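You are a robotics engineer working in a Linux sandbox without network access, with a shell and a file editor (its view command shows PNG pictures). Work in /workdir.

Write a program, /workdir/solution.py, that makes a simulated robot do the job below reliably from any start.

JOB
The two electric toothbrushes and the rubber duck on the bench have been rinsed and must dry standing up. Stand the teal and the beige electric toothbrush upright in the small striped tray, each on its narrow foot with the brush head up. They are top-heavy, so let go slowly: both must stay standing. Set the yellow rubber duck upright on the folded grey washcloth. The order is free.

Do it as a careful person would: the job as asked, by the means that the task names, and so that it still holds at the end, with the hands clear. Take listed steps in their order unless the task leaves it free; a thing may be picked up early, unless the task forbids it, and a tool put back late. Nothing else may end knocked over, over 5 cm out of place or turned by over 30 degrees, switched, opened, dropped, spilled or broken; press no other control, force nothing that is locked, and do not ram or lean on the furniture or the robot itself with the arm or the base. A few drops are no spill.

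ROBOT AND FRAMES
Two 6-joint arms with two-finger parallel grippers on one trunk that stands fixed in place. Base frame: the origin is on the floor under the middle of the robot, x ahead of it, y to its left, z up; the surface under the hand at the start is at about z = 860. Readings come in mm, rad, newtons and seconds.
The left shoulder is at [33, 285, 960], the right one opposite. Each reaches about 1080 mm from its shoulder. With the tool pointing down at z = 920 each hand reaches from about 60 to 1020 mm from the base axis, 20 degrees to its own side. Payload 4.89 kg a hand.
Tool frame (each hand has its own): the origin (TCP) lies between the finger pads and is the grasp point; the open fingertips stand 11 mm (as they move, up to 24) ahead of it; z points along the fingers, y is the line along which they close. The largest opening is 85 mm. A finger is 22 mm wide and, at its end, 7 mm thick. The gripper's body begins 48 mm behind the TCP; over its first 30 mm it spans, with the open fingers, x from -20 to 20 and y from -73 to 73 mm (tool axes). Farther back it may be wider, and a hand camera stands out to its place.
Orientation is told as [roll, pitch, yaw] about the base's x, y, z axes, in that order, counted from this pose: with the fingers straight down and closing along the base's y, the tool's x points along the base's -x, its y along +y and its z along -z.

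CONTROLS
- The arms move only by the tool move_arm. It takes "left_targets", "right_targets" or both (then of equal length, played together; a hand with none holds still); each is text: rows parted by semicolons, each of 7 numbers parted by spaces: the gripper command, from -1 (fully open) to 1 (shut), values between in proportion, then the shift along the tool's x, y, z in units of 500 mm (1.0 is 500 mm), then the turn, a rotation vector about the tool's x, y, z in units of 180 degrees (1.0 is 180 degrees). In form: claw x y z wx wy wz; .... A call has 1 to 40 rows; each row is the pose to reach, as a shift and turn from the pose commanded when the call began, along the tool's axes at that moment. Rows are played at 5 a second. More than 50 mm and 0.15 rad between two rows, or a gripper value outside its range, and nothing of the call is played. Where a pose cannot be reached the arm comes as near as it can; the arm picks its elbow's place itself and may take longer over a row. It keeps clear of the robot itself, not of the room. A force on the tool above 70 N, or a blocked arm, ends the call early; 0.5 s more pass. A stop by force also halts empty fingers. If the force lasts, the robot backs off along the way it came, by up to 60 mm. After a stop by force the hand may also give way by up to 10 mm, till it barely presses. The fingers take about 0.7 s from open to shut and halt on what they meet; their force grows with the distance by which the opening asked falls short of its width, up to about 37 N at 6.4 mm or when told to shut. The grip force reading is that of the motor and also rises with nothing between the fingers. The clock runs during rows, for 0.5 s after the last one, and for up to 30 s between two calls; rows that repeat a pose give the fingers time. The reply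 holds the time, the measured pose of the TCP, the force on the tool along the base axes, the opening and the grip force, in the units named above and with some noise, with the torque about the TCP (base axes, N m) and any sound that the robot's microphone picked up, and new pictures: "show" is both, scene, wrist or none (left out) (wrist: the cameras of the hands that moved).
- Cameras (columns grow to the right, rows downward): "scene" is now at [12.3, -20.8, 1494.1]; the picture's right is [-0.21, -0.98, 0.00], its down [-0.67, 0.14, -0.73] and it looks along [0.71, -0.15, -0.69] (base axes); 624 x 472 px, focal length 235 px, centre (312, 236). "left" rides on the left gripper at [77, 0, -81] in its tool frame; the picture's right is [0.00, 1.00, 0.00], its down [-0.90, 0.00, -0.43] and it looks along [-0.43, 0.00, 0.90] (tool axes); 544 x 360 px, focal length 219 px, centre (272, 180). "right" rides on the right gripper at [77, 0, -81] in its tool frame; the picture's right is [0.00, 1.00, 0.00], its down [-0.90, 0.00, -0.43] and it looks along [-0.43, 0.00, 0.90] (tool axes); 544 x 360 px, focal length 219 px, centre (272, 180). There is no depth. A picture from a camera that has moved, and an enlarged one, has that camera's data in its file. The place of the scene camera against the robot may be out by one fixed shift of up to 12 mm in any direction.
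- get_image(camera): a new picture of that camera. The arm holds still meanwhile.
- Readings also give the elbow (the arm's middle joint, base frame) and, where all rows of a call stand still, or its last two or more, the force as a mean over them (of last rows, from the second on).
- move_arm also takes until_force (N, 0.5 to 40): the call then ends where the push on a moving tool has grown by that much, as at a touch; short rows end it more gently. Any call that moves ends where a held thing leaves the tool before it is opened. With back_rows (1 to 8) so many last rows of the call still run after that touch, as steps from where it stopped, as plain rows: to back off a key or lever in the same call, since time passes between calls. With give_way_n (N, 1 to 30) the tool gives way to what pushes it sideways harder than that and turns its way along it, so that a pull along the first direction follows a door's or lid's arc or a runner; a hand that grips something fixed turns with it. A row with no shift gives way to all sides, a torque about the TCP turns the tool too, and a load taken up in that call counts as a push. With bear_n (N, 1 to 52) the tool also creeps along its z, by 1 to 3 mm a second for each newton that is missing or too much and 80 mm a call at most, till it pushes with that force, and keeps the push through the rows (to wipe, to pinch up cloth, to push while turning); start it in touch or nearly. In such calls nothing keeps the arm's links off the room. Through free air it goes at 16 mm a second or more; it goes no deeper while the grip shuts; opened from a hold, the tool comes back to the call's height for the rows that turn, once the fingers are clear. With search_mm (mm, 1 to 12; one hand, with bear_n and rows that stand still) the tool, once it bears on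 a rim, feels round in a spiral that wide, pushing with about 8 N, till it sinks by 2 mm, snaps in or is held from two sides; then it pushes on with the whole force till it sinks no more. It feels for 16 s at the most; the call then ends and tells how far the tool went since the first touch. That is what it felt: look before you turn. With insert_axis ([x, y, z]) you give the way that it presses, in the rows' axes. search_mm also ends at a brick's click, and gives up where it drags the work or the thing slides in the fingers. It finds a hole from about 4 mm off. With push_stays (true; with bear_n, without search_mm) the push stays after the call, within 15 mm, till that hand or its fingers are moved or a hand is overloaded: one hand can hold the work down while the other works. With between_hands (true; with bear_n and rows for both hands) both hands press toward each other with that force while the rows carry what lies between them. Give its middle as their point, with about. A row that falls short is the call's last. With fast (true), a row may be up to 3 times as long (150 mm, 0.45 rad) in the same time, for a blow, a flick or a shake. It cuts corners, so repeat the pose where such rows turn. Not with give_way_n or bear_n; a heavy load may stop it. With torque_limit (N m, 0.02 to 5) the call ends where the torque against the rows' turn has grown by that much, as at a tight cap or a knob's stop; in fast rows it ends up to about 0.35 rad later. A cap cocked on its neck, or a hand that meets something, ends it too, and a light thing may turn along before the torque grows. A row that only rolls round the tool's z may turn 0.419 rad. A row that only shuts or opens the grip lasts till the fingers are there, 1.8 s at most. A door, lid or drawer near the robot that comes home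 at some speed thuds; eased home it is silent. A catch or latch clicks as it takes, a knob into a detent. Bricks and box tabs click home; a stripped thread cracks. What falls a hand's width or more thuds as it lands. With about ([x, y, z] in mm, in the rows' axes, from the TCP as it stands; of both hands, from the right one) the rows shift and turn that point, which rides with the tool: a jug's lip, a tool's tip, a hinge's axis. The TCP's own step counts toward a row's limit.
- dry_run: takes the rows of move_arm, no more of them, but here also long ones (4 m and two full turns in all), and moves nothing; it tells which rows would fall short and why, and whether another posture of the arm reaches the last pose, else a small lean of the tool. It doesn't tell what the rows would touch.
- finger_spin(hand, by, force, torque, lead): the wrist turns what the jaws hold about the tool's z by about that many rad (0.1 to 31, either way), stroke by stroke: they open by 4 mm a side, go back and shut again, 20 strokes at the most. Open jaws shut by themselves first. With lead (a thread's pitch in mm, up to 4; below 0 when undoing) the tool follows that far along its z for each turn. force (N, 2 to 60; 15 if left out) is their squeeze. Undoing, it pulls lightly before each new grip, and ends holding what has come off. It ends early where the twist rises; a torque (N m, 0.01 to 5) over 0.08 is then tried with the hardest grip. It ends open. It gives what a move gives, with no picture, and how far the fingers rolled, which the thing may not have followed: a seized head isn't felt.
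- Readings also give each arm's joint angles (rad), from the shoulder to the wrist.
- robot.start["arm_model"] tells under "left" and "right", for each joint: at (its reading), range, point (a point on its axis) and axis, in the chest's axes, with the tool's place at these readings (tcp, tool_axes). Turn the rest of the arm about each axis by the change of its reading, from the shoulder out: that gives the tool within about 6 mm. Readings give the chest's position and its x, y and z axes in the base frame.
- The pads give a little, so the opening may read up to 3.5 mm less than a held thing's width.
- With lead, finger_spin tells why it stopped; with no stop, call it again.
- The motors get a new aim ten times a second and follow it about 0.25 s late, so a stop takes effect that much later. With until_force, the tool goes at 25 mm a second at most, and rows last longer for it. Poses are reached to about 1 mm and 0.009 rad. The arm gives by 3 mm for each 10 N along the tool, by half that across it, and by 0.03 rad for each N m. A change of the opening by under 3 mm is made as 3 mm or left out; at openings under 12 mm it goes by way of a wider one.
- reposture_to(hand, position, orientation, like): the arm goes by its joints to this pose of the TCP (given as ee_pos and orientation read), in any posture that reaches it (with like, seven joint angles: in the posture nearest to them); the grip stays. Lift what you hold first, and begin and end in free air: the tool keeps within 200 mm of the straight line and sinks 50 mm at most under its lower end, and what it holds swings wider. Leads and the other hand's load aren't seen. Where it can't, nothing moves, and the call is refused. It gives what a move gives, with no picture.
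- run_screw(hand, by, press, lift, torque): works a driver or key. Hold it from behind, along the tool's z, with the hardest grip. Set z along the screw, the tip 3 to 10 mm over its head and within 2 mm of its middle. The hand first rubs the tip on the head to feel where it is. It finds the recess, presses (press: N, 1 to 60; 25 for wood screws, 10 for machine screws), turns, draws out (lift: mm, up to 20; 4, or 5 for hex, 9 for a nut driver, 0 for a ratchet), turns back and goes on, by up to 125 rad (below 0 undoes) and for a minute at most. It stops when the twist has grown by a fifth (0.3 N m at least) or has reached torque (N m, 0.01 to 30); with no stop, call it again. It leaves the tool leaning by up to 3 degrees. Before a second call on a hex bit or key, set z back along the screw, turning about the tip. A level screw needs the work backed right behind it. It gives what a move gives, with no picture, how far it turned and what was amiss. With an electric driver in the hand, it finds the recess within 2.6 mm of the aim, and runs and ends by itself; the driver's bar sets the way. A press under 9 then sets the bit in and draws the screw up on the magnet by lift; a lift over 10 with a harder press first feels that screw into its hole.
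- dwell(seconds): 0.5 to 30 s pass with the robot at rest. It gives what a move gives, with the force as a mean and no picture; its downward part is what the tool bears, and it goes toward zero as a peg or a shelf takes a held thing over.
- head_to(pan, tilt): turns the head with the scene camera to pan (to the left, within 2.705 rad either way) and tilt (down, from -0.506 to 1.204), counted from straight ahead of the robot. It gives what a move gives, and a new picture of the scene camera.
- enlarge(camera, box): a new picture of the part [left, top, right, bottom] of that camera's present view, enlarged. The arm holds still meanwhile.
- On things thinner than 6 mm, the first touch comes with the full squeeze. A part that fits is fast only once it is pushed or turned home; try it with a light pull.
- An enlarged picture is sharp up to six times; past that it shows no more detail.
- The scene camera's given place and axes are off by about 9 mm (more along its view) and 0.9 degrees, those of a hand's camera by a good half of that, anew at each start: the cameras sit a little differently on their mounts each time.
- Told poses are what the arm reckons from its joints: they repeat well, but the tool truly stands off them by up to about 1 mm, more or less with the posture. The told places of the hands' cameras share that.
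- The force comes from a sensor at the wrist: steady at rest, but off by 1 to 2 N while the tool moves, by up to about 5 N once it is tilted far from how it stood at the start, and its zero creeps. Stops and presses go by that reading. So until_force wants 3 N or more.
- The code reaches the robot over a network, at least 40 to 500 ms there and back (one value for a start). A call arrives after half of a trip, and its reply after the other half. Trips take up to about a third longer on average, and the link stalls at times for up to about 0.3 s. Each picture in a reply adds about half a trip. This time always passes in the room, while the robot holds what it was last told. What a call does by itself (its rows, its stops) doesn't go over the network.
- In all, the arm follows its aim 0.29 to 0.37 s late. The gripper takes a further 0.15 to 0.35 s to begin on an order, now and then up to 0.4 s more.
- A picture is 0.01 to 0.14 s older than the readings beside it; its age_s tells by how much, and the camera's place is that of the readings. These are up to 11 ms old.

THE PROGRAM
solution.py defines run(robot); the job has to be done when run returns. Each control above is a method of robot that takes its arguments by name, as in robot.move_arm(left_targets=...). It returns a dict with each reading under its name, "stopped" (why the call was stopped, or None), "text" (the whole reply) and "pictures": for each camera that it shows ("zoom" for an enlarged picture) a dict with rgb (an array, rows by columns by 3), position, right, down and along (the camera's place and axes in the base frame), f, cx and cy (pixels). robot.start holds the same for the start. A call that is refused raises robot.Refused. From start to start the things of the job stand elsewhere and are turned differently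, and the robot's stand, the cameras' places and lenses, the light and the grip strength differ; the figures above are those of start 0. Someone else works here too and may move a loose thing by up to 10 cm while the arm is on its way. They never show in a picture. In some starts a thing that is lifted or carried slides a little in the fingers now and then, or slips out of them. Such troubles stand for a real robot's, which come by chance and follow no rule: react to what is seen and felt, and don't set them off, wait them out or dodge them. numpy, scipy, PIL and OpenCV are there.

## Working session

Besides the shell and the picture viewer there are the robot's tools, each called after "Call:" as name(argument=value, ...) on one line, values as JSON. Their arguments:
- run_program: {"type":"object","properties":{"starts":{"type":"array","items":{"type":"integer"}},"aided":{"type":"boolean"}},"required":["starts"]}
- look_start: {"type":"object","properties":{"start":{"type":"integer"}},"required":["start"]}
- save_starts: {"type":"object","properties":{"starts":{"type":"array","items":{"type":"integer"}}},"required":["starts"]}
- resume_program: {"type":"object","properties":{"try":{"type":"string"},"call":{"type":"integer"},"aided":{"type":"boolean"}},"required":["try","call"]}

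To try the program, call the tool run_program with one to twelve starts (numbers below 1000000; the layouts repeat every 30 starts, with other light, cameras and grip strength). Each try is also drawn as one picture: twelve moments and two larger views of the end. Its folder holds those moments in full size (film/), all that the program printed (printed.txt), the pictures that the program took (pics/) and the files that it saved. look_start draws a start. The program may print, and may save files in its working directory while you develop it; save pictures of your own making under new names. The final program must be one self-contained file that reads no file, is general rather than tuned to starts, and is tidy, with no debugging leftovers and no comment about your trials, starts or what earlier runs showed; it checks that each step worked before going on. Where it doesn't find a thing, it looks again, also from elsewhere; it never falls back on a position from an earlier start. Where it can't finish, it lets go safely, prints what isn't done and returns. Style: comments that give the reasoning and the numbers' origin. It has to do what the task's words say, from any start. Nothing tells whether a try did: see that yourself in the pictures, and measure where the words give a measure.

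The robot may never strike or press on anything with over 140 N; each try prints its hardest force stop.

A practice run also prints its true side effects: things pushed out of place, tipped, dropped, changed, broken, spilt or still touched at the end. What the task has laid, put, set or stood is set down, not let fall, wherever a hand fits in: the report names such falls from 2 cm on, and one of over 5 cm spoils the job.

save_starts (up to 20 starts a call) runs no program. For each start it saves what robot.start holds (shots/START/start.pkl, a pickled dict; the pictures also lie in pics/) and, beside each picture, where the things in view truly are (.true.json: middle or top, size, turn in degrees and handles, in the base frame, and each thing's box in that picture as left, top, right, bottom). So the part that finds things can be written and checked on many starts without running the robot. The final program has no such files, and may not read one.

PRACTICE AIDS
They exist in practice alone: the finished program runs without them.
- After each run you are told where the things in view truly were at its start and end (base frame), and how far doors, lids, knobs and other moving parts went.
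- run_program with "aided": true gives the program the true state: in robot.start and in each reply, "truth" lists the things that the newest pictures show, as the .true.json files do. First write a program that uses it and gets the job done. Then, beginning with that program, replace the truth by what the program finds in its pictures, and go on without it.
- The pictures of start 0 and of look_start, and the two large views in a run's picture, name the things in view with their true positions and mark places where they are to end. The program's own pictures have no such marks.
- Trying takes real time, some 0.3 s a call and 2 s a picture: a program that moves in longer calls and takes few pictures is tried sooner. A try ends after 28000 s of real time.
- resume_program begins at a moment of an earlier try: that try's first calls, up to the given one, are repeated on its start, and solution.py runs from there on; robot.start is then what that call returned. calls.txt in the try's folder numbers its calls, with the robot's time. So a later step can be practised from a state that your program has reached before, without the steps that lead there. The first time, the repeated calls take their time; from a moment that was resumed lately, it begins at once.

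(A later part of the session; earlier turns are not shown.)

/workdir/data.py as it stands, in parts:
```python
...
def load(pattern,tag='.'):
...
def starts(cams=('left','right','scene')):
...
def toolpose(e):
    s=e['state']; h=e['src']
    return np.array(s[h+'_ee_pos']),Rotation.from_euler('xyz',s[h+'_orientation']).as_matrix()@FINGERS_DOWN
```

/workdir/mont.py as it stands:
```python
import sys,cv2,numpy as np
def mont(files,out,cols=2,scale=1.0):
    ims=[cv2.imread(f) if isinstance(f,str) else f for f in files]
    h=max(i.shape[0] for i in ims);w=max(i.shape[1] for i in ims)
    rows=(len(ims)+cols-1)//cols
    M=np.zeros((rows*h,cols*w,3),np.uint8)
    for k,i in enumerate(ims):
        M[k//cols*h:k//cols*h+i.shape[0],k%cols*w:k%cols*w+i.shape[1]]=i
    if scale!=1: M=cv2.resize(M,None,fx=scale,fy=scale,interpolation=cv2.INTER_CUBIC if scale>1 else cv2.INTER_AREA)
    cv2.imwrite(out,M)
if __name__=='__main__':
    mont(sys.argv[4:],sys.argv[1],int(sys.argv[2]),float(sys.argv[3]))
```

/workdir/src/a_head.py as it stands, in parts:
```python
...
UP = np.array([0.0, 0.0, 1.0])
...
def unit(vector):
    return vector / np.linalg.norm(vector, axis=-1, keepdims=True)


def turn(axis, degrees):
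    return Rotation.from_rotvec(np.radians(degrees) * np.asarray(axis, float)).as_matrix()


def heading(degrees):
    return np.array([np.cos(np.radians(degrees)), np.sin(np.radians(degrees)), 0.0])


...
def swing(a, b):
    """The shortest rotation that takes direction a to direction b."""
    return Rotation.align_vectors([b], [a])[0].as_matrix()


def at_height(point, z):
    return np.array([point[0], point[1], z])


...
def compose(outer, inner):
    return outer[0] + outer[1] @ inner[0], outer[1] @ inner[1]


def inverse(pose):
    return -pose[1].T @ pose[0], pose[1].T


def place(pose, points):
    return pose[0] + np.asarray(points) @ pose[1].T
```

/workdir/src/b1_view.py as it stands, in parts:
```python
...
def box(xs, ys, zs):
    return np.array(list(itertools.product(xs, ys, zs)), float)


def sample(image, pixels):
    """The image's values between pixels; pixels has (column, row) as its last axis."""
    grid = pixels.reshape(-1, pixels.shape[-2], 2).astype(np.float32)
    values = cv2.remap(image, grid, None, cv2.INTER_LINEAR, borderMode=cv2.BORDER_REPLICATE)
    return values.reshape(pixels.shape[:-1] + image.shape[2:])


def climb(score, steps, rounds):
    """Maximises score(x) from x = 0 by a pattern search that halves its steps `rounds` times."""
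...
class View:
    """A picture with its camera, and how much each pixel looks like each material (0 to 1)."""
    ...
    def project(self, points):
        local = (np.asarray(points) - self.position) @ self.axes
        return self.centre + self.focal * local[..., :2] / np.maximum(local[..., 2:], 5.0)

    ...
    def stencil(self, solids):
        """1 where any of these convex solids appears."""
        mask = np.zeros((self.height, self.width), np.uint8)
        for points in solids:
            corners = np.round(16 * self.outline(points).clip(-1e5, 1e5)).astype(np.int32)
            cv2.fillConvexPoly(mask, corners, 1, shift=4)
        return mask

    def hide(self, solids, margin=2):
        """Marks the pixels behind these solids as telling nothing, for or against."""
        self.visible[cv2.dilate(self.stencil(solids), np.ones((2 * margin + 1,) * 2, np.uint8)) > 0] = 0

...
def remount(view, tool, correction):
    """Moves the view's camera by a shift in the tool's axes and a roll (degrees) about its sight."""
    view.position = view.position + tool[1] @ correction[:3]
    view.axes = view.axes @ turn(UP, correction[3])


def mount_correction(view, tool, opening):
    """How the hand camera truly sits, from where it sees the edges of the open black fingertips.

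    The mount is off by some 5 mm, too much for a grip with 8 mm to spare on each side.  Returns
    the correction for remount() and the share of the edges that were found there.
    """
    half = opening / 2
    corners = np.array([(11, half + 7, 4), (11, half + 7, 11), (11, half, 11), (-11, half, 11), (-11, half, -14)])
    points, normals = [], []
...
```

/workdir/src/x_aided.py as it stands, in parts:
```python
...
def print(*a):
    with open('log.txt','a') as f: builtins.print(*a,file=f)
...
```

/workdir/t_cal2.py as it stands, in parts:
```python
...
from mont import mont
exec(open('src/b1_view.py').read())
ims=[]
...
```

View /workdir/v/b.png

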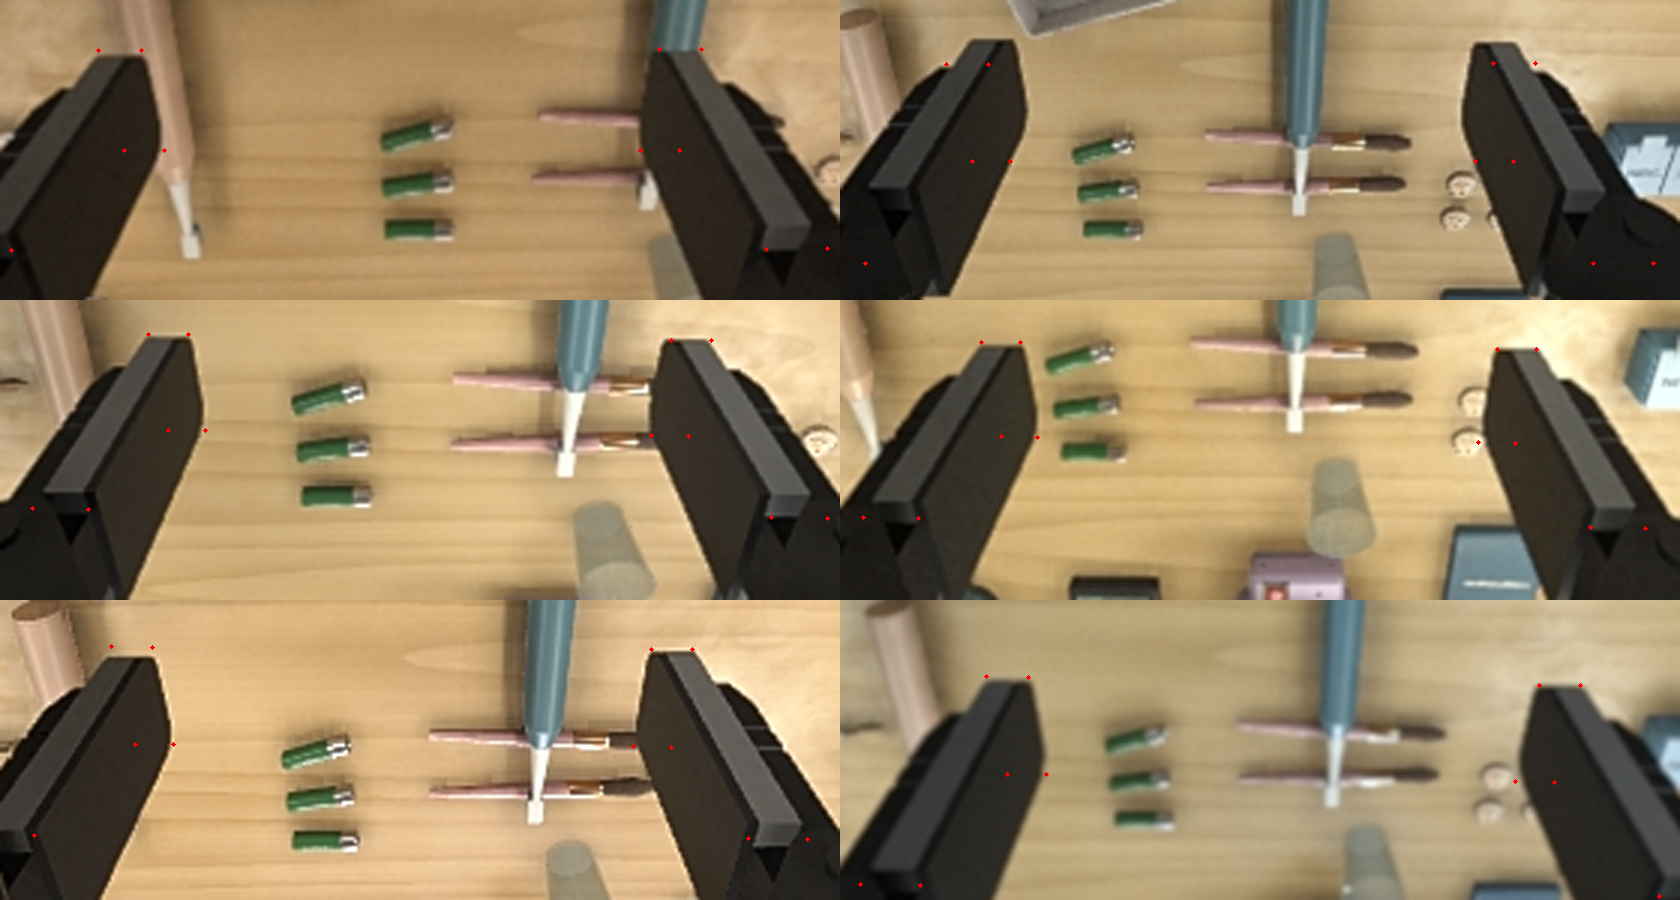

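```bash
cd /workdir && python3 - <<'E'
s=open('src/b1_view.py').read()
i=s.index("def mount_correction")
s=s[:i]+'''# The free outline of a fully open fingertip as the hand camera sees it (tool frame, y counted
# outward from the gripping face): up its back, over its end, and down the far edge of its face.
FINGERTIP = np.array([(10, 7, 4), (10, 7, 11), (10, 0, 11), (-10, 0, 11), (-10, 0, -14)], float)


def mount_correction(view, tool, opening):
    """How the hand camera truly sits, from where it sees the edges of the open black fingertips.

    The mount is off by some 5 mm, too much for a grip with 8 mm to spare on each side.  Returns
    the correction for remount() and the share of the edges that were found there.
    """
    points, normals = [], []
    for side in (-1, 1):
        chain = place(tool, (FINGERTIP + [0, opening / 2, 0]) * [1, side, 1])
        for a, b, count in zip(chain, chain[1:], (6, 12, 12, 14)):
            points.append(a + np.linspace(0.15, 0.85, count)[:, None] * (b - a))
            along = unit(view.project(b) - view.project(a))
            normals.append(np.tile(side * np.array([-along[1], along[0]]), (count, 1)))
    points, normals = np.concatenate(points), np.concatenate(normals)
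    brightness = np.minimum(np.exp(view.light), 1.0)

    def contrast(correction, gap):
        local = (points - view.position - tool[1] @ correction[:3]) @ view.axes @ turn(UP, correction[3])
        pixels = view.centre + view.focal * local[:, :2] / local[:, 2:]
        outside, inside = sample(brightness, np.stack([pixels + gap * normals, pixels - gap * normals]))
        return outside - inside

    grid = box(np.arange(-14, 15, 2), np.arange(-14, 15, 2), np.arange(-12, 13, 3)) @ view.axes.T @ tool[1]
    correction = max(np.pad(grid, ((0, 0), (0, 1))), key=lambda c: contrast(c, 3.5).sum())
    for gap, steps in ((2.5, (1, 1, 1, 0.5)), (1.0, (0.5, 0.5, 0.5, 0.25))):
        def guess(x):
            return correction + np.append(tool[1].T @ view.axes @ x[:3], x[3])
        correction = guess(climb(lambda x: contrast(guess(x), gap).sum(), steps, 4)[0])
    return correction, np.mean(contrast(correction, 2.0) > 0.2)


'''
open('src/b1_view.py','w').write(s)
E
cat > t_cal3.py <<'E'
from data import *
exec(open('src/b1_view.py').read())
np.set_printoptions(precision=2,suppress=True,linewidth=170)
E=[(View(e['cam']),toolpose(e),e['state'][e['src']+'_opening'],e['src']) for e in starts(('left','right'))]
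for v,*_ in E: v.looks=None
FINGERTIP=np.array([(9.5, 7, 4), (9.5, 7, 11), (9.5, 0, 11), (-9.5, 0, 11), (-10, 0, -14)], float)
for it in range(5):
    C=[];O=[]
    for v,T,o,_ in E:
        c,q=mount_correction(v,T,o); C.append([*c,q])
        p,a=v.position,v.axes; remount(v,T,c); B=np.minimum(np.exp(v.light),1.0); row=[]
        for side in(-1,1):
            ch=place(T,(FINGERTIP+[0,o/2,0])*[1,side,1]); r=[]
            for A,Bb in zip(ch,ch[1:]):
                al=unit(v.project(Bb)-v.project(A)); n=side*np.array([-al[1],al[0]])
                px=v.project(A+np.array([.25,.75])[:,None]*(Bb-A)); ts=np.arange(-3,3.01,.1)
                P=px[:,None]+ts[None,:,None]*n; g=sample(B,P+.7*n)-sample(B,P-.7*n); w=np.maximum(g-.6*g.max(1,keepdims=True),1e-9); r.append((w*ts).sum(1)/w.sum(1))
            O.append(r)
        v.position,v.axes=p,a
    C=np.array(C); O=np.median(O,0); print(C[::2].mean(0),C[1::2].mean(0),C.std(0),np.sort(C[:,4])[:5]); print(O.ravel())
    # new corners: intersect shifted lines in the image of the mean corrected camera, back-project with the uncorrected camera
    v,T,o,_=E[0]; p,a=v.position,v.axes; m=C[:,:4].mean(0); m[1]=0;m[3]=0
    v.position=place(T,[77,0,-81.5])+T[1]@m[:3]
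    ch=v.project(place(T,FINGERTIP+[0,o/2,0])); Ls=[]
    for k in range(4):
        al=unit(ch[k+1]-ch[k]); n=np.array([-al[1],al[0]]); o0,o1=O[k]
        if k==1: o0=o1=(o0+o1)/2
        Ls.append((ch[k]+n*(1.5*o0-.5*o1),ch[k+1]+n*(1.5*o1-.5*o0)))
    def X(l1,l2):
        h=np.cross(np.cross([*l1[0],1],[*l1[1],1]),np.cross([*l2[0],1],[*l2[1],1])); return h[:2]/h[2]
    new=[Ls[0][0],X(Ls[0],Ls[1]),X(Ls[1],Ls[2]),X(Ls[2],Ls[3]),Ls[3][1]]
    for k in range(5):
        ray=T[1].T@v.axes@np.append((new[k]-v.centre)/v.focal,1); P0=np.array([77,0,-81.5]); FINGERTIP[k]=P0+ray*(FINGERTIP[k][2]-P0[2])/ray[2]-[0,o/2,0]
    v.position,v.axes=p,a
    print(FINGERTIP.round(2).tolist())
E
python3 t_cal3.py
```

```text
[ 2.23  1.89  0.33 -0.12  0.95] [-1.88  0.61  0.74 -0.07  0.93] [4.61 3.23 5.86 0.31 0.06] [0.72 0.81 0.83 0.84 0.86]
[1.73 1.51 0.09 0.02 0.2  0.19 0.2  0.01]
[[9.51, 7.94, 4.0], [8.96, 8.16, 11.0], [8.96, 0.15, 11.0], [-10.33, 0.15, 11.0], [-10.85, 0.38, -14.0]]
[ 2.07  1.9  -0.17 -0.14  0.97] [-2.07  0.65  0.34 -0.04  0.97] [4.69 3.25 5.91 0.31 0.04] [0.83 0.85 0.86 0.86 0.89]
[-0.03  0.14  0.1   0.04  0.09  0.07  0.04  0.  ]
[[9.4, 7.96, 4.0], [8.95, 8.32, 11.0], [8.95, 0.14, 11.0], [-10.42, 0.16, 11.0], [-10.96, 0.45, -14.0]]
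[ 2.09  1.92 -0.18 -0.12  0.97] [-2.09  0.65  0.33 -0.04  0.97] [4.68 3.24 5.91 0.32 0.04] [0.83 0.85 0.85 0.86 0.9 ]
[-0.01 -0.01  0.12  0.07  0.06  0.07 -0.01  0.  ]
[[9.34, 8.01, 4.0], [8.95, 8.32, 11.0], [8.95, 0.15, 11.0], [-10.39, 0.16, 11.0], [-11.06, 0.5, -14.0]]
[ 2.09  1.91 -0.17 -0.13  0.97] [-2.06  0.65  0.32 -0.04  0.97] [4.67 3.24 5.9  0.31 0.04] [0.83 0.84 0.85 0.86 0.9 ]
[ 0.01  0.01  0.13  0.07  0.07  0.06 -0.02 -0.  ]
[[9.27, 8.06, 4.0], [8.95, 8.32, 11.0], [8.95, 0.15, 11.0], [-10.38, 0.17, 11.0], [-11.17, 0.55, -14.0]]
[ 2.09  1.9  -0.2  -0.13  0.97] [-2.07  0.65  0.3  -0.04  0.97] [4.68 3.24 5.91 0.33 0.04] [0.83 0.84 0.85 0.86 0.9 ]
[-0.01 -0.03  0.12  0.05  0.07  0.07  0.    0.  ]
[[9.21, 8.1, 4.0], [8.96, 8.29, 11.0], [8.96, 0.14, 11.0], [-10.36, 0.16, 11.0], [-11.25, 0.58, -14.0]]
```

```bash
cd /workdir && sed -i 's/^FINGERTIP = .*/FINGERTIP = np.array([(9.3, 8.0, 4), (9.0, 8.3, 11), (9.0, 0.15, 11), (-10.4, 0.15, 11), (-11.0, 0.5, -14)])/' src/b1_view.py && cat >> data.py <<'E'
_CAL={}
def calib(e):
    k=(e['run'],e['src'])
    if k not in _CAL:
        if e['tag']=='start': c=e['cam']; T=toolpose(e)
        else:
            c=json.load(open(f"{e['run']}/pics/000_{e['src']}.json")); c={a:np.array(b) for a,b in c.items()}; c['rgb']=cv2.imread(f"{e['run']}/pics/000_{e['src']}.png")[:,:,::-1]
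            Te=toolpose(e); ax=lambda c:np.column_stack([c['right'],c['down'],c['along']])
            T=compose((c['position'],ax(c)),compose(inverse((e['cam']['position'],ax(e['cam']))),Te))
        _CAL[k]=G['mount_correction'](G['View'](c),T,85.2)[0]
    return _CAL[k]
G={}
def view(e):
    v=G['View'](e['cam'])
    if e['src']!='scene':
        T=toolpose(e); G['remount'](v,T,calib(e)); v.hide([place(T,s) for s in G['finger_solids'](e['state'][e['src']+'_opening'])])
    return v
E
cat > t_prof.py <<'E'
from data import *
exec(open('src/b1_view.py').read()); G.update(globals())
np.set_printoptions(precision=1,suppress=True,linewidth=190)
ss=np.arange(-10,235,.5); ys=np.arange(-25,25.1,.25); acc={}
for e in load('runs/00[67]*','teal_(hover|low|back)|beige_(hover|low|back)'):
    k=e['tag'].split('_')[0]
    if k not in e['T']: continue
    v=view(e); c,ax=e['T'][k][:2]; side=unit(np.cross(ax,c-v.position))
    P=c+(ss[:,None,None]-75)*ax+ys[None,:,None]*side; px=v.project(P)
    ok=sample(v.visible,px)*(px[...,1]<359); im=sample(v.rgb,px)
    m=sample(v.looks['teal'],px)[40:200]; off=(m*ys).sum()/m.sum() if k=='teal' else 0
    if k=='teal': print(e['run'][-7:],e['tag'][5:],round(off,1),end=' | ')
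    px=v.project(P+off*side); im=sample(v.rgb,px)
    a=acc.setdefault(e['tag'],[0,0]); a[0]+=im*ok[...,None]; a[1]+=ok[...,None]
print()
ims=[]
for k,a in sorted(acc.items()):
    im=a[0]/(a[1]+1e-6); ims.append(im[...,::-1].astype(np.uint8))
    if 'teal' in k:
        d=im[...,0]-im[...,2]; g=np.abs(np.gradient(d,axis=1)); 
        print(k,[(int(ss[i]),float((ys[100+g[i,100:175].argmax()]-ys[25+g[i,25:100].argmax()])/2)) for i in range(24,330,16)])
cv2.imwrite('v/a.png',cv2.resize(np.hstack(ims),None,fx=1,fy=1.5))
E
python3 t_prof.py
```

```text
_start1 hover -1.3 | _start1 low -0.5 | _start1 back -1.2 | _start2 hover 0.2 | _start2 low 0.4 | _start6 hover 0.3 | _start6 low 0.3 | start10 hover -0.4 | start10 low -0.6 | start10 back -0.9 | start16 hover -0.1 | start16 low -0.3 | start16 back -1.5 | start21 hover 0.6 | start21 low -0.2 | start21 back -0.3 | start25 hover -1.4 | start25 low -1.3 | start25 back -2.8 | _start3 hover 0.7 | _start3 low -0.1 | _start3 back 1.2 | _start6 hover 0.4 | _start6 low 0.2 | _start6 back 0.3 | _start8 hover -0.3 | _start8 low 0.2 | _start8 back -0.1 | _start9 hover 0.1 | _start9 low 0.5 | 
teal_back [(2, 6.625), (10, 14.25), (18, 13.375), (26, 14.0), (34, 13.625), (42, 13.625), (50, 13.875), (58, 13.75), (66, 13.875), (74, 13.5), (82, 14.0), (90, 13.5), (98, 14.0), (106, 13.75), (114, 13.625), (122, 13.625), (130, 12.875), (138, 11.25), (146, 8.875), (154, 10.75)]
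teal_hover [(2, 14.375), (10, 14.375), (18, 14.375), (26, 14.125), (34, 14.125), (42, 14.125), (50, 14.125), (58, 14.0), (66, 13.875), (74, 13.875), (82, 13.625), (90, 13.625), (98, 13.5), (106, 13.5), (114, 13.375), (122, 13.375), (130, 13.25), (138, 11.125), (146, 9.375), (154, 9.375)]
teal_low [(2, 14.5), (10, 14.5), (18, 14.375), (26, 14.25), (34, 14.25), (42, 14.125), (50, 14.125), (58, 14.125), (66, 14.0), (74, 13.875), (82, 13.625), (90, 13.375), (98, 13.25), (106, 13.375), (114, 13.25), (122, 13.375), (130, 9.375), (138, 9.375), (146, 9.375), (154, 9.375)]
```

View /workdir/v/a.png

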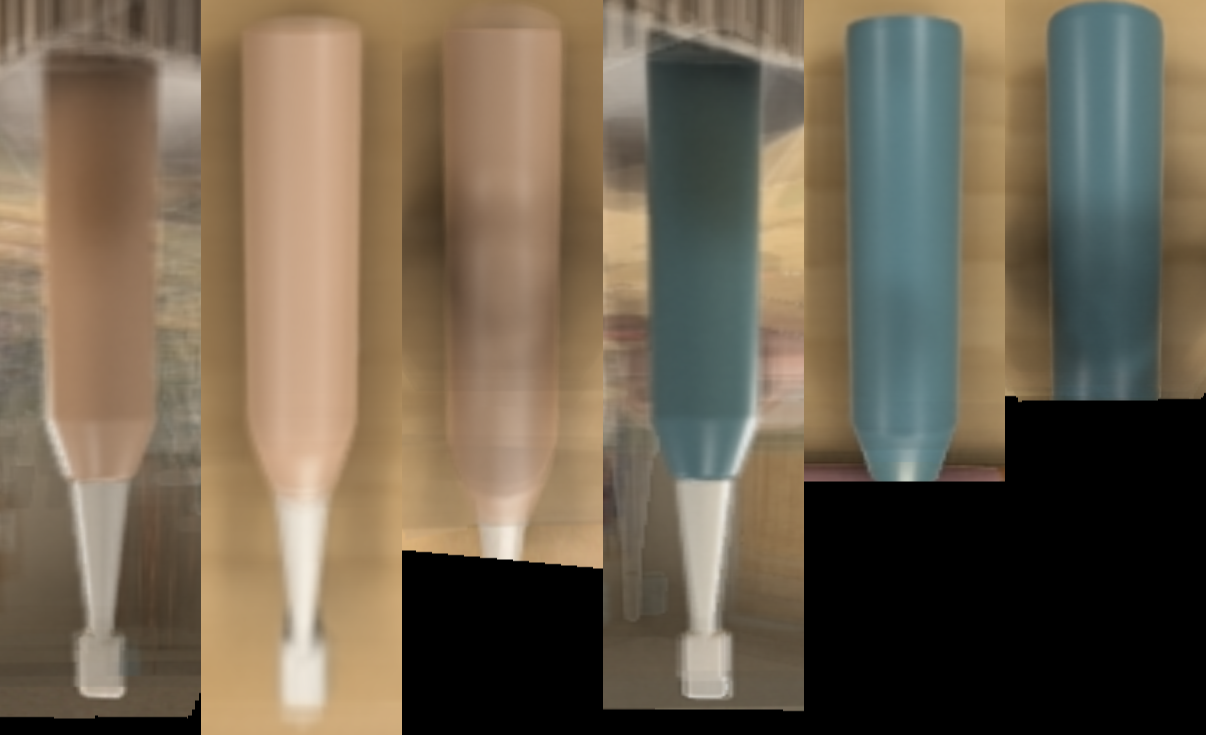

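```bash
cd /workdir
cat > col2.py <<'E'
from data import *
from mont import mont
exec(open('src/b1_view.py').read()); G.update(globals())
rng=np.random.default_rng(0)
def rings(c,ax,prof):
    R=swing(UP,ax); return np.concatenate([c-75*ax+np.array([heading(a)*r+s*UP for a in range(0,360,20)])@R.T for s,r in prof])
def boxat(t,sx,sy,z0,z1): return place((at_height(t[0],860),turn(UP,t[1])),box((-sx,sx),(-sy,sy),(z0,z1)))
S={}
for e in itertools.chain(starts(('left','right')),load('runs/00[67]*','hover|_low|survey|_back|_stage')):
    v=view(e); W=e['W']
    sm=cv2.GaussianBlur(v.rgb,(0,0),1.0); L=np.log(sm+8)
    F=np.dstack([L[...,0]-L[...,1],L[...,1]-L[...,2],L[...,1]])
    m=(F[...,0]>0.05)&(F[...,0]<0.4)&(F[...,1]>0.22)&(F[...,1]<0.75)&(sm[...,1]>80)&(sm[...,0]<250)
    F=np.dstack([F-np.median(F[m],0),sm[...,0]])
    big={k:v.stencil([rings(*W[k][:2],((-3,18),(130,17),(225,9)))]) for k in('teal','beige')}
    big['tray']=v.stencil([boxat(W['tray'],67,54,0,32)]); big['cloth']=v.stencil([boxat(W['cloth'],62,62,0,24)]); big['duck']=v.stencil([boxat(W['duck'],45,36,0,100)])
    def add(k,m,n=400):
        p=F[(m>0)&(v.visible>0)]
        if len(p): S.setdefault(k,[]).append(p[rng.integers(len(p),size=min(n,len(p)))])
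    ex=next(x for x in (661,711,761) if x>=load_x-3) if (load_x:=min(761,W['teal'][0][0])) else 0
    if e['src']=='scene':
        allb=cv2.dilate(sum(big.values()),np.ones((31,31),np.uint8)); add('wood',v.stencil([box((ex-170,ex+30),(-700,480),(860,))])*(allb==0),1500); continue
    for k in('teal','beige'):
        if k in e['T']: add(k,v.stencil([rings(*W[k][:2],((4,11),(129,10),(146,5)))])*(sum(b for j,b in big.items() if j!=k)==0))
    if 'back' in e['tag'] or 'stage' in e['tag']: continue
    allb=sum(big.values()); free=v.stencil([box((ex-185,ex+55),(-700,480),(860,))])*(allb==0)
    add('wood',free); add('wood',free*cv2.dilate(allb,np.ones((21,21),np.uint8)))
    if 'tray' in e['T']: add('tray',v.stencil([boxat(W['tray'],58,45,30,30)])*(sum(b for j,b in big.items() if j!='tray')==0))
    if 'cloth' in e['T']: add('cloth',v.stencil([boxat(W['cloth'],44,44,15,15)])*(sum(b for j,b in big.items() if j!='cloth')==0))
S={k:np.concatenate(v) for k,v in S.items()}; pickle.dump(S,open('colours.pkl','wb'))
cols=dict(wood=(0,120,200),beige=(200,0,255),tray=(0,160,0),cloth=(0,0,0),teal=(255,120,0))
ims=[np.full((600,700,3),255,np.uint8) for i in range(3)]
for im in ims[:2]:
    for t in np.arange(-1.5,.5,.25): cv2.line(im,(int(550+t*350),0),(int(550+t*350),600),(220,220,220) if t else (0,0,0))
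for t in range(0,600,50):
    for im in ims: cv2.line(im,(0,t),(700,t),(220,220,220) if t!=200 else (0,0,0))
for k in cols:
    v=S[k]; print(k,len(v))
    for a,b,l,r in v[rng.permutation(len(v))[:12000]]:
        c=cols[k] if r<246 else tuple(int(x*.45+(100 if k=='tray' else 0)) for x in cols[k])
        ims[0][int(200-(a-.3*b)*1000)%600,int(550+l*350)%700]=c; ims[1][int(200-b*1000)%600,int(550+l*350)%700]=c; ims[2][int(200-b*1000)%600,int(450+a*1500)%700]=c
mont([cv2.erode(i,np.ones((2,2),np.uint8)) for i in ims],'v/a.png',3,0.9)
E
python3 col2.py
```

```text
Traceback (most recent call last):
  File "/workdir/col2.py", line 16, in <module>
    big['tray']=v.stencil([boxat(W['tray'],67,54,0,32)]); big['cloth']=v.stencil([boxat(W['cloth'],62,62,0,24)]); big['duck']=v.stencil([boxat(W['duck'],45,36,0,100)])
                                 ~^^^^^^^^
KeyError: 'tray'
```

View /workdir/v/a.png

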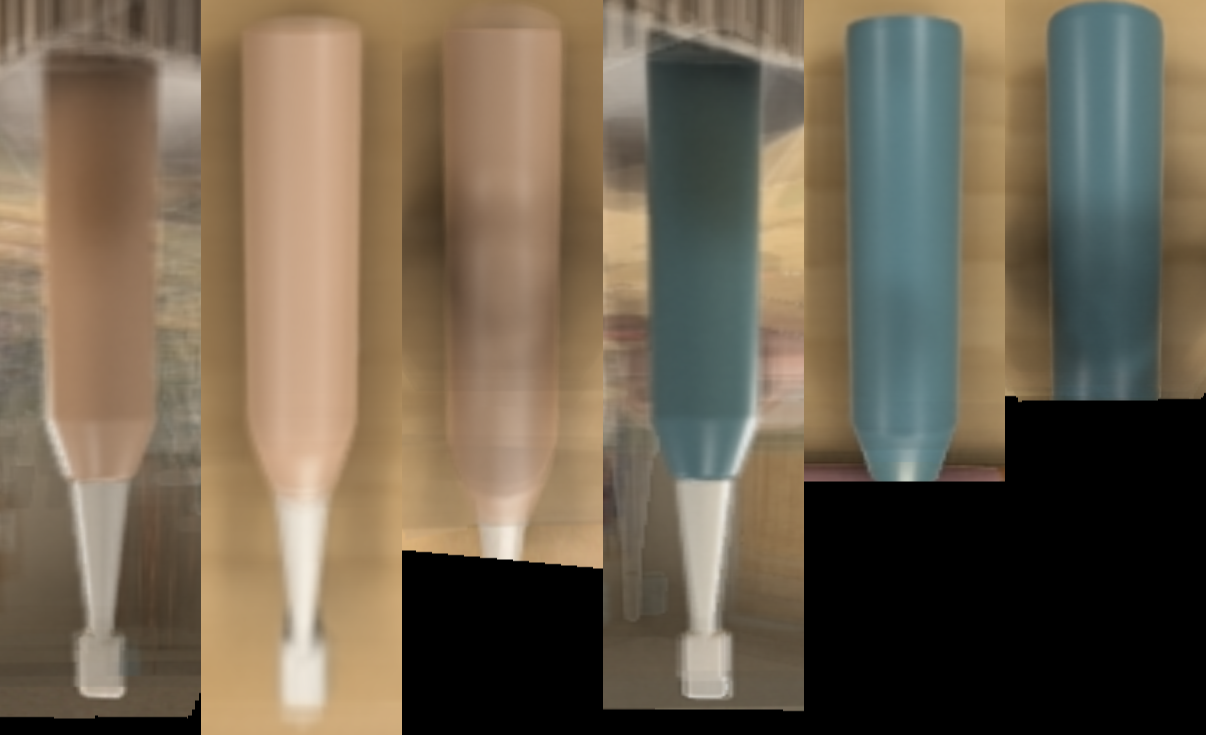

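```bash
cd /workdir && sed -i "s/^    v=view(e); W=e\['W'\]$/    if len(e['W'])<5: continue\n    v=view(e); W=e['W']/" col2.py && python3 col2.py && cp v/a.png v/c.png
```

```text
wood 146800
beige 65110
tray 48628
cloth 25229
teal 40103
```

View /workdir/v/c.png

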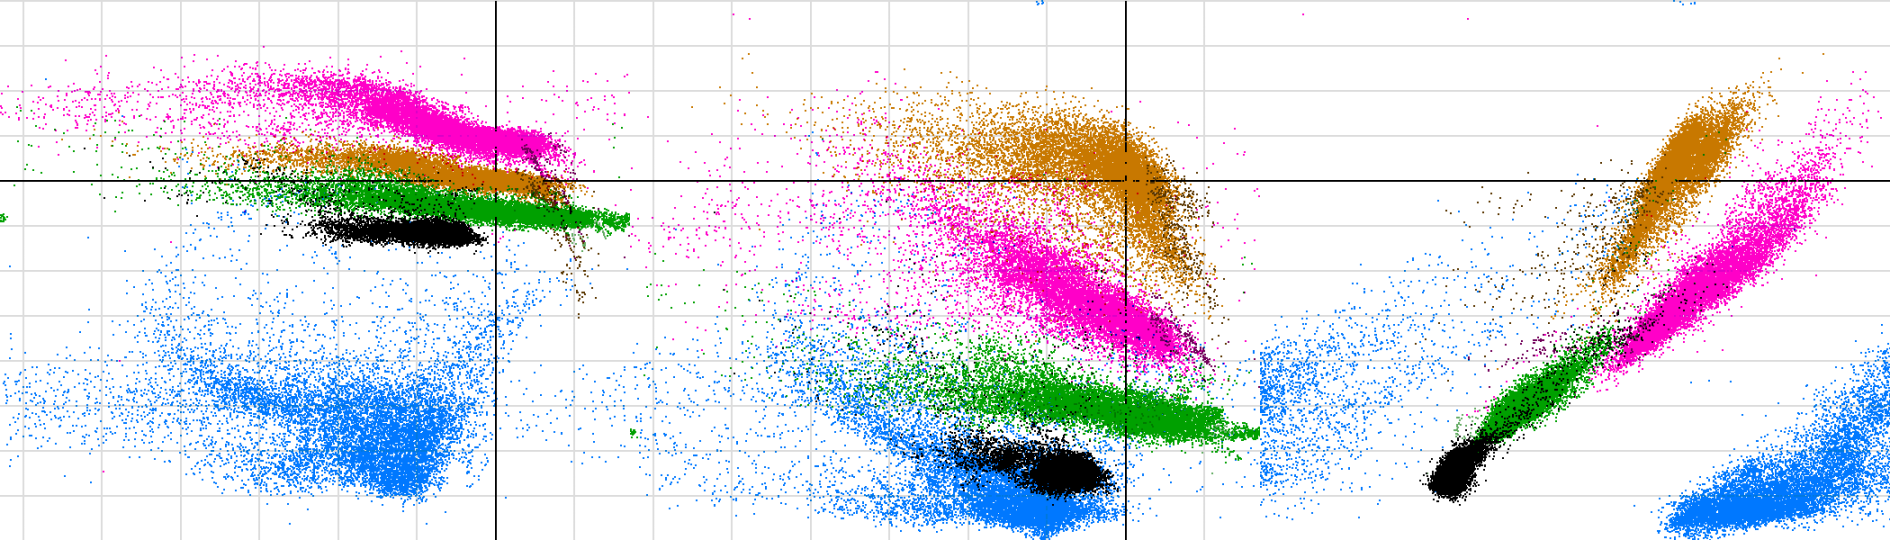

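```bash
cd /workdir && python3 - <<'E'
import pickle,numpy as np
from scipy import optimize
S=pickle.load(open('colours.pkl','rb'))
A,B=[S[k][(S[k][:,3]<246)&(S[k][:,2]>-1.2)] for k in('wood','beige')]
f=lambda X,w:X[:,0]-w[0]*X[:,1]+w[1]*np.clip(X[:,2],-.45,.2)-w[2]
r=optimize.minimize(lambda w:np.mean(1/(1+np.exp(-f(A,w)/.008)))+np.mean(1/(1+np.exp(f(B,w)/.008))),[.3,.07,.02],method='Nelder-Mead'); print(r.x,r.fun)
w=r.x.copy(); w[2]=0
for k in S: print(k,np.percentile(f(S[k][S[k][:,3]<246],w),[1,5,50,95,99]).round(3),np.percentile(S[k][:,1]+.08*S[k][:,2],[1,5,50,95,99]).round(3))
for k in('wood','beige','tray'):
    X=S[k][S[k][:,3]>=246]; print(k,len(X),np.percentile(X[:,1]+.3*X[:,2],[1,5,25,50,75,95,99]).round(3),np.percentile(X[:,2],[5,50,95]).round(2),np.percentile(X[:,0],[5,50,95]).round(2))
E
```

```text
[ 0.81704589 -0.03589573  0.07306076] 0.019619860780747324
teal [-0.148 -0.136 -0.088 -0.012  0.029] [-0.44  -0.416 -0.374 -0.252 -0.136]
beige [0.08  0.104 0.129 0.156 0.166] [-0.219 -0.188 -0.147 -0.068 -0.026]
wood [-0.03  -0.022  0.003  0.043  0.064] [-0.117 -0.081 -0.     0.042  0.059]
tray [0.076 0.084 0.102 0.127 0.138] [-0.304 -0.287 -0.259 -0.23  -0.206]
cloth [0.096 0.103 0.117 0.13  0.137] [-0.368 -0.36  -0.341 -0.318 -0.25 ]
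wood 5627 [-0.082 -0.057 -0.028  0.004  0.029  0.054  0.068] [0.09 0.17 0.27] [-0.13 -0.04 -0.  ]
beige 1353 [-0.161 -0.143 -0.132 -0.121 -0.115 -0.102 -0.095] [0.09 0.18 0.26] [-0.11 -0.04 -0.01]
tray 544 [-0.232 -0.205 -0.196 -0.189 -0.184 -0.177 -0.176] [0.2  0.28 0.33] [-0.15 -0.13 -0.11]
```

```bash
cd /workdir; ls; ls src runs | head -60; cat src/a_head.py
```

```text
__pycache__
base_exp.py
col.py
col2.py
colours.pkl
data.py
kin.py
mont.py
pics
runs
shots
solution.py
src
start0
t_cal.py
t_cal2.py
t_cal3.py
t_prof.py
tab.py
v
runs:
002_start1
004_start0
005_start0
006_start1
006_start2
006_start6
007_start10
007_start16
007_start21
007_start25
007_start3
007_start6
007_start8
007_start9

src:
a_head.py
b1_view.py
c_arm.py
x_aided.py
"""Stand two electric toothbrushes in the striped tray and set the rubber duck on the washcloth.

Lengths are in mm and in the base frame unless a name says otherwise.  A pose is a pair
(position, rotation matrix).  The sizes of the things were measured on the things themselves.
"""
import itertools

import cv2
import numpy as np
from scipy import ndimage, optimize
from scipy.spatial import cKDTree
from scipy.spatial.transform import Rotation

BENCH = 860.0
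UP = np.array([0.0, 0.0, 1.0])
FINGERS_DOWN = np.diag([-1.0, 1.0, -1.0])       # the tool's axes at orientation [0, 0, 0]


class Setback(Exception):
    """A step did not work out; the caller looks again and decides anew."""


def unit(vector):
    return vector / np.linalg.norm(vector, axis=-1, keepdims=True)


def turn(axis, degrees):
    return Rotation.from_rotvec(np.radians(degrees) * np.asarray(axis, float)).as_matrix()


def heading(degrees):
    return np.array([np.cos(np.radians(degrees)), np.sin(np.radians(degrees)), 0.0])


def bearing(vector):
    return np.degrees(np.arctan2(vector[1], vector[0]))


def angle_between(a, b):
    return np.degrees(np.arccos(np.clip(unit(a) @ unit(b), -1, 1)))


def swing(a, b):
    """The shortest rotation that takes direction a to direction b."""
    return Rotation.align_vectors([b], [a])[0].as_matrix()


def at_height(point, z):
    return np.array([point[0], point[1], z])


def shifted(pose, shift):
    return pose[0] + shift, pose[1]


def compose(outer, inner):
    return outer[0] + outer[1] @ inner[0], outer[1] @ inner[1]


def inverse(pose):
    return -pose[1].T @ pose[0], pose[1].T


def place(pose, points):
    return pose[0] + np.asarray(points) @ pose[1].T
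```

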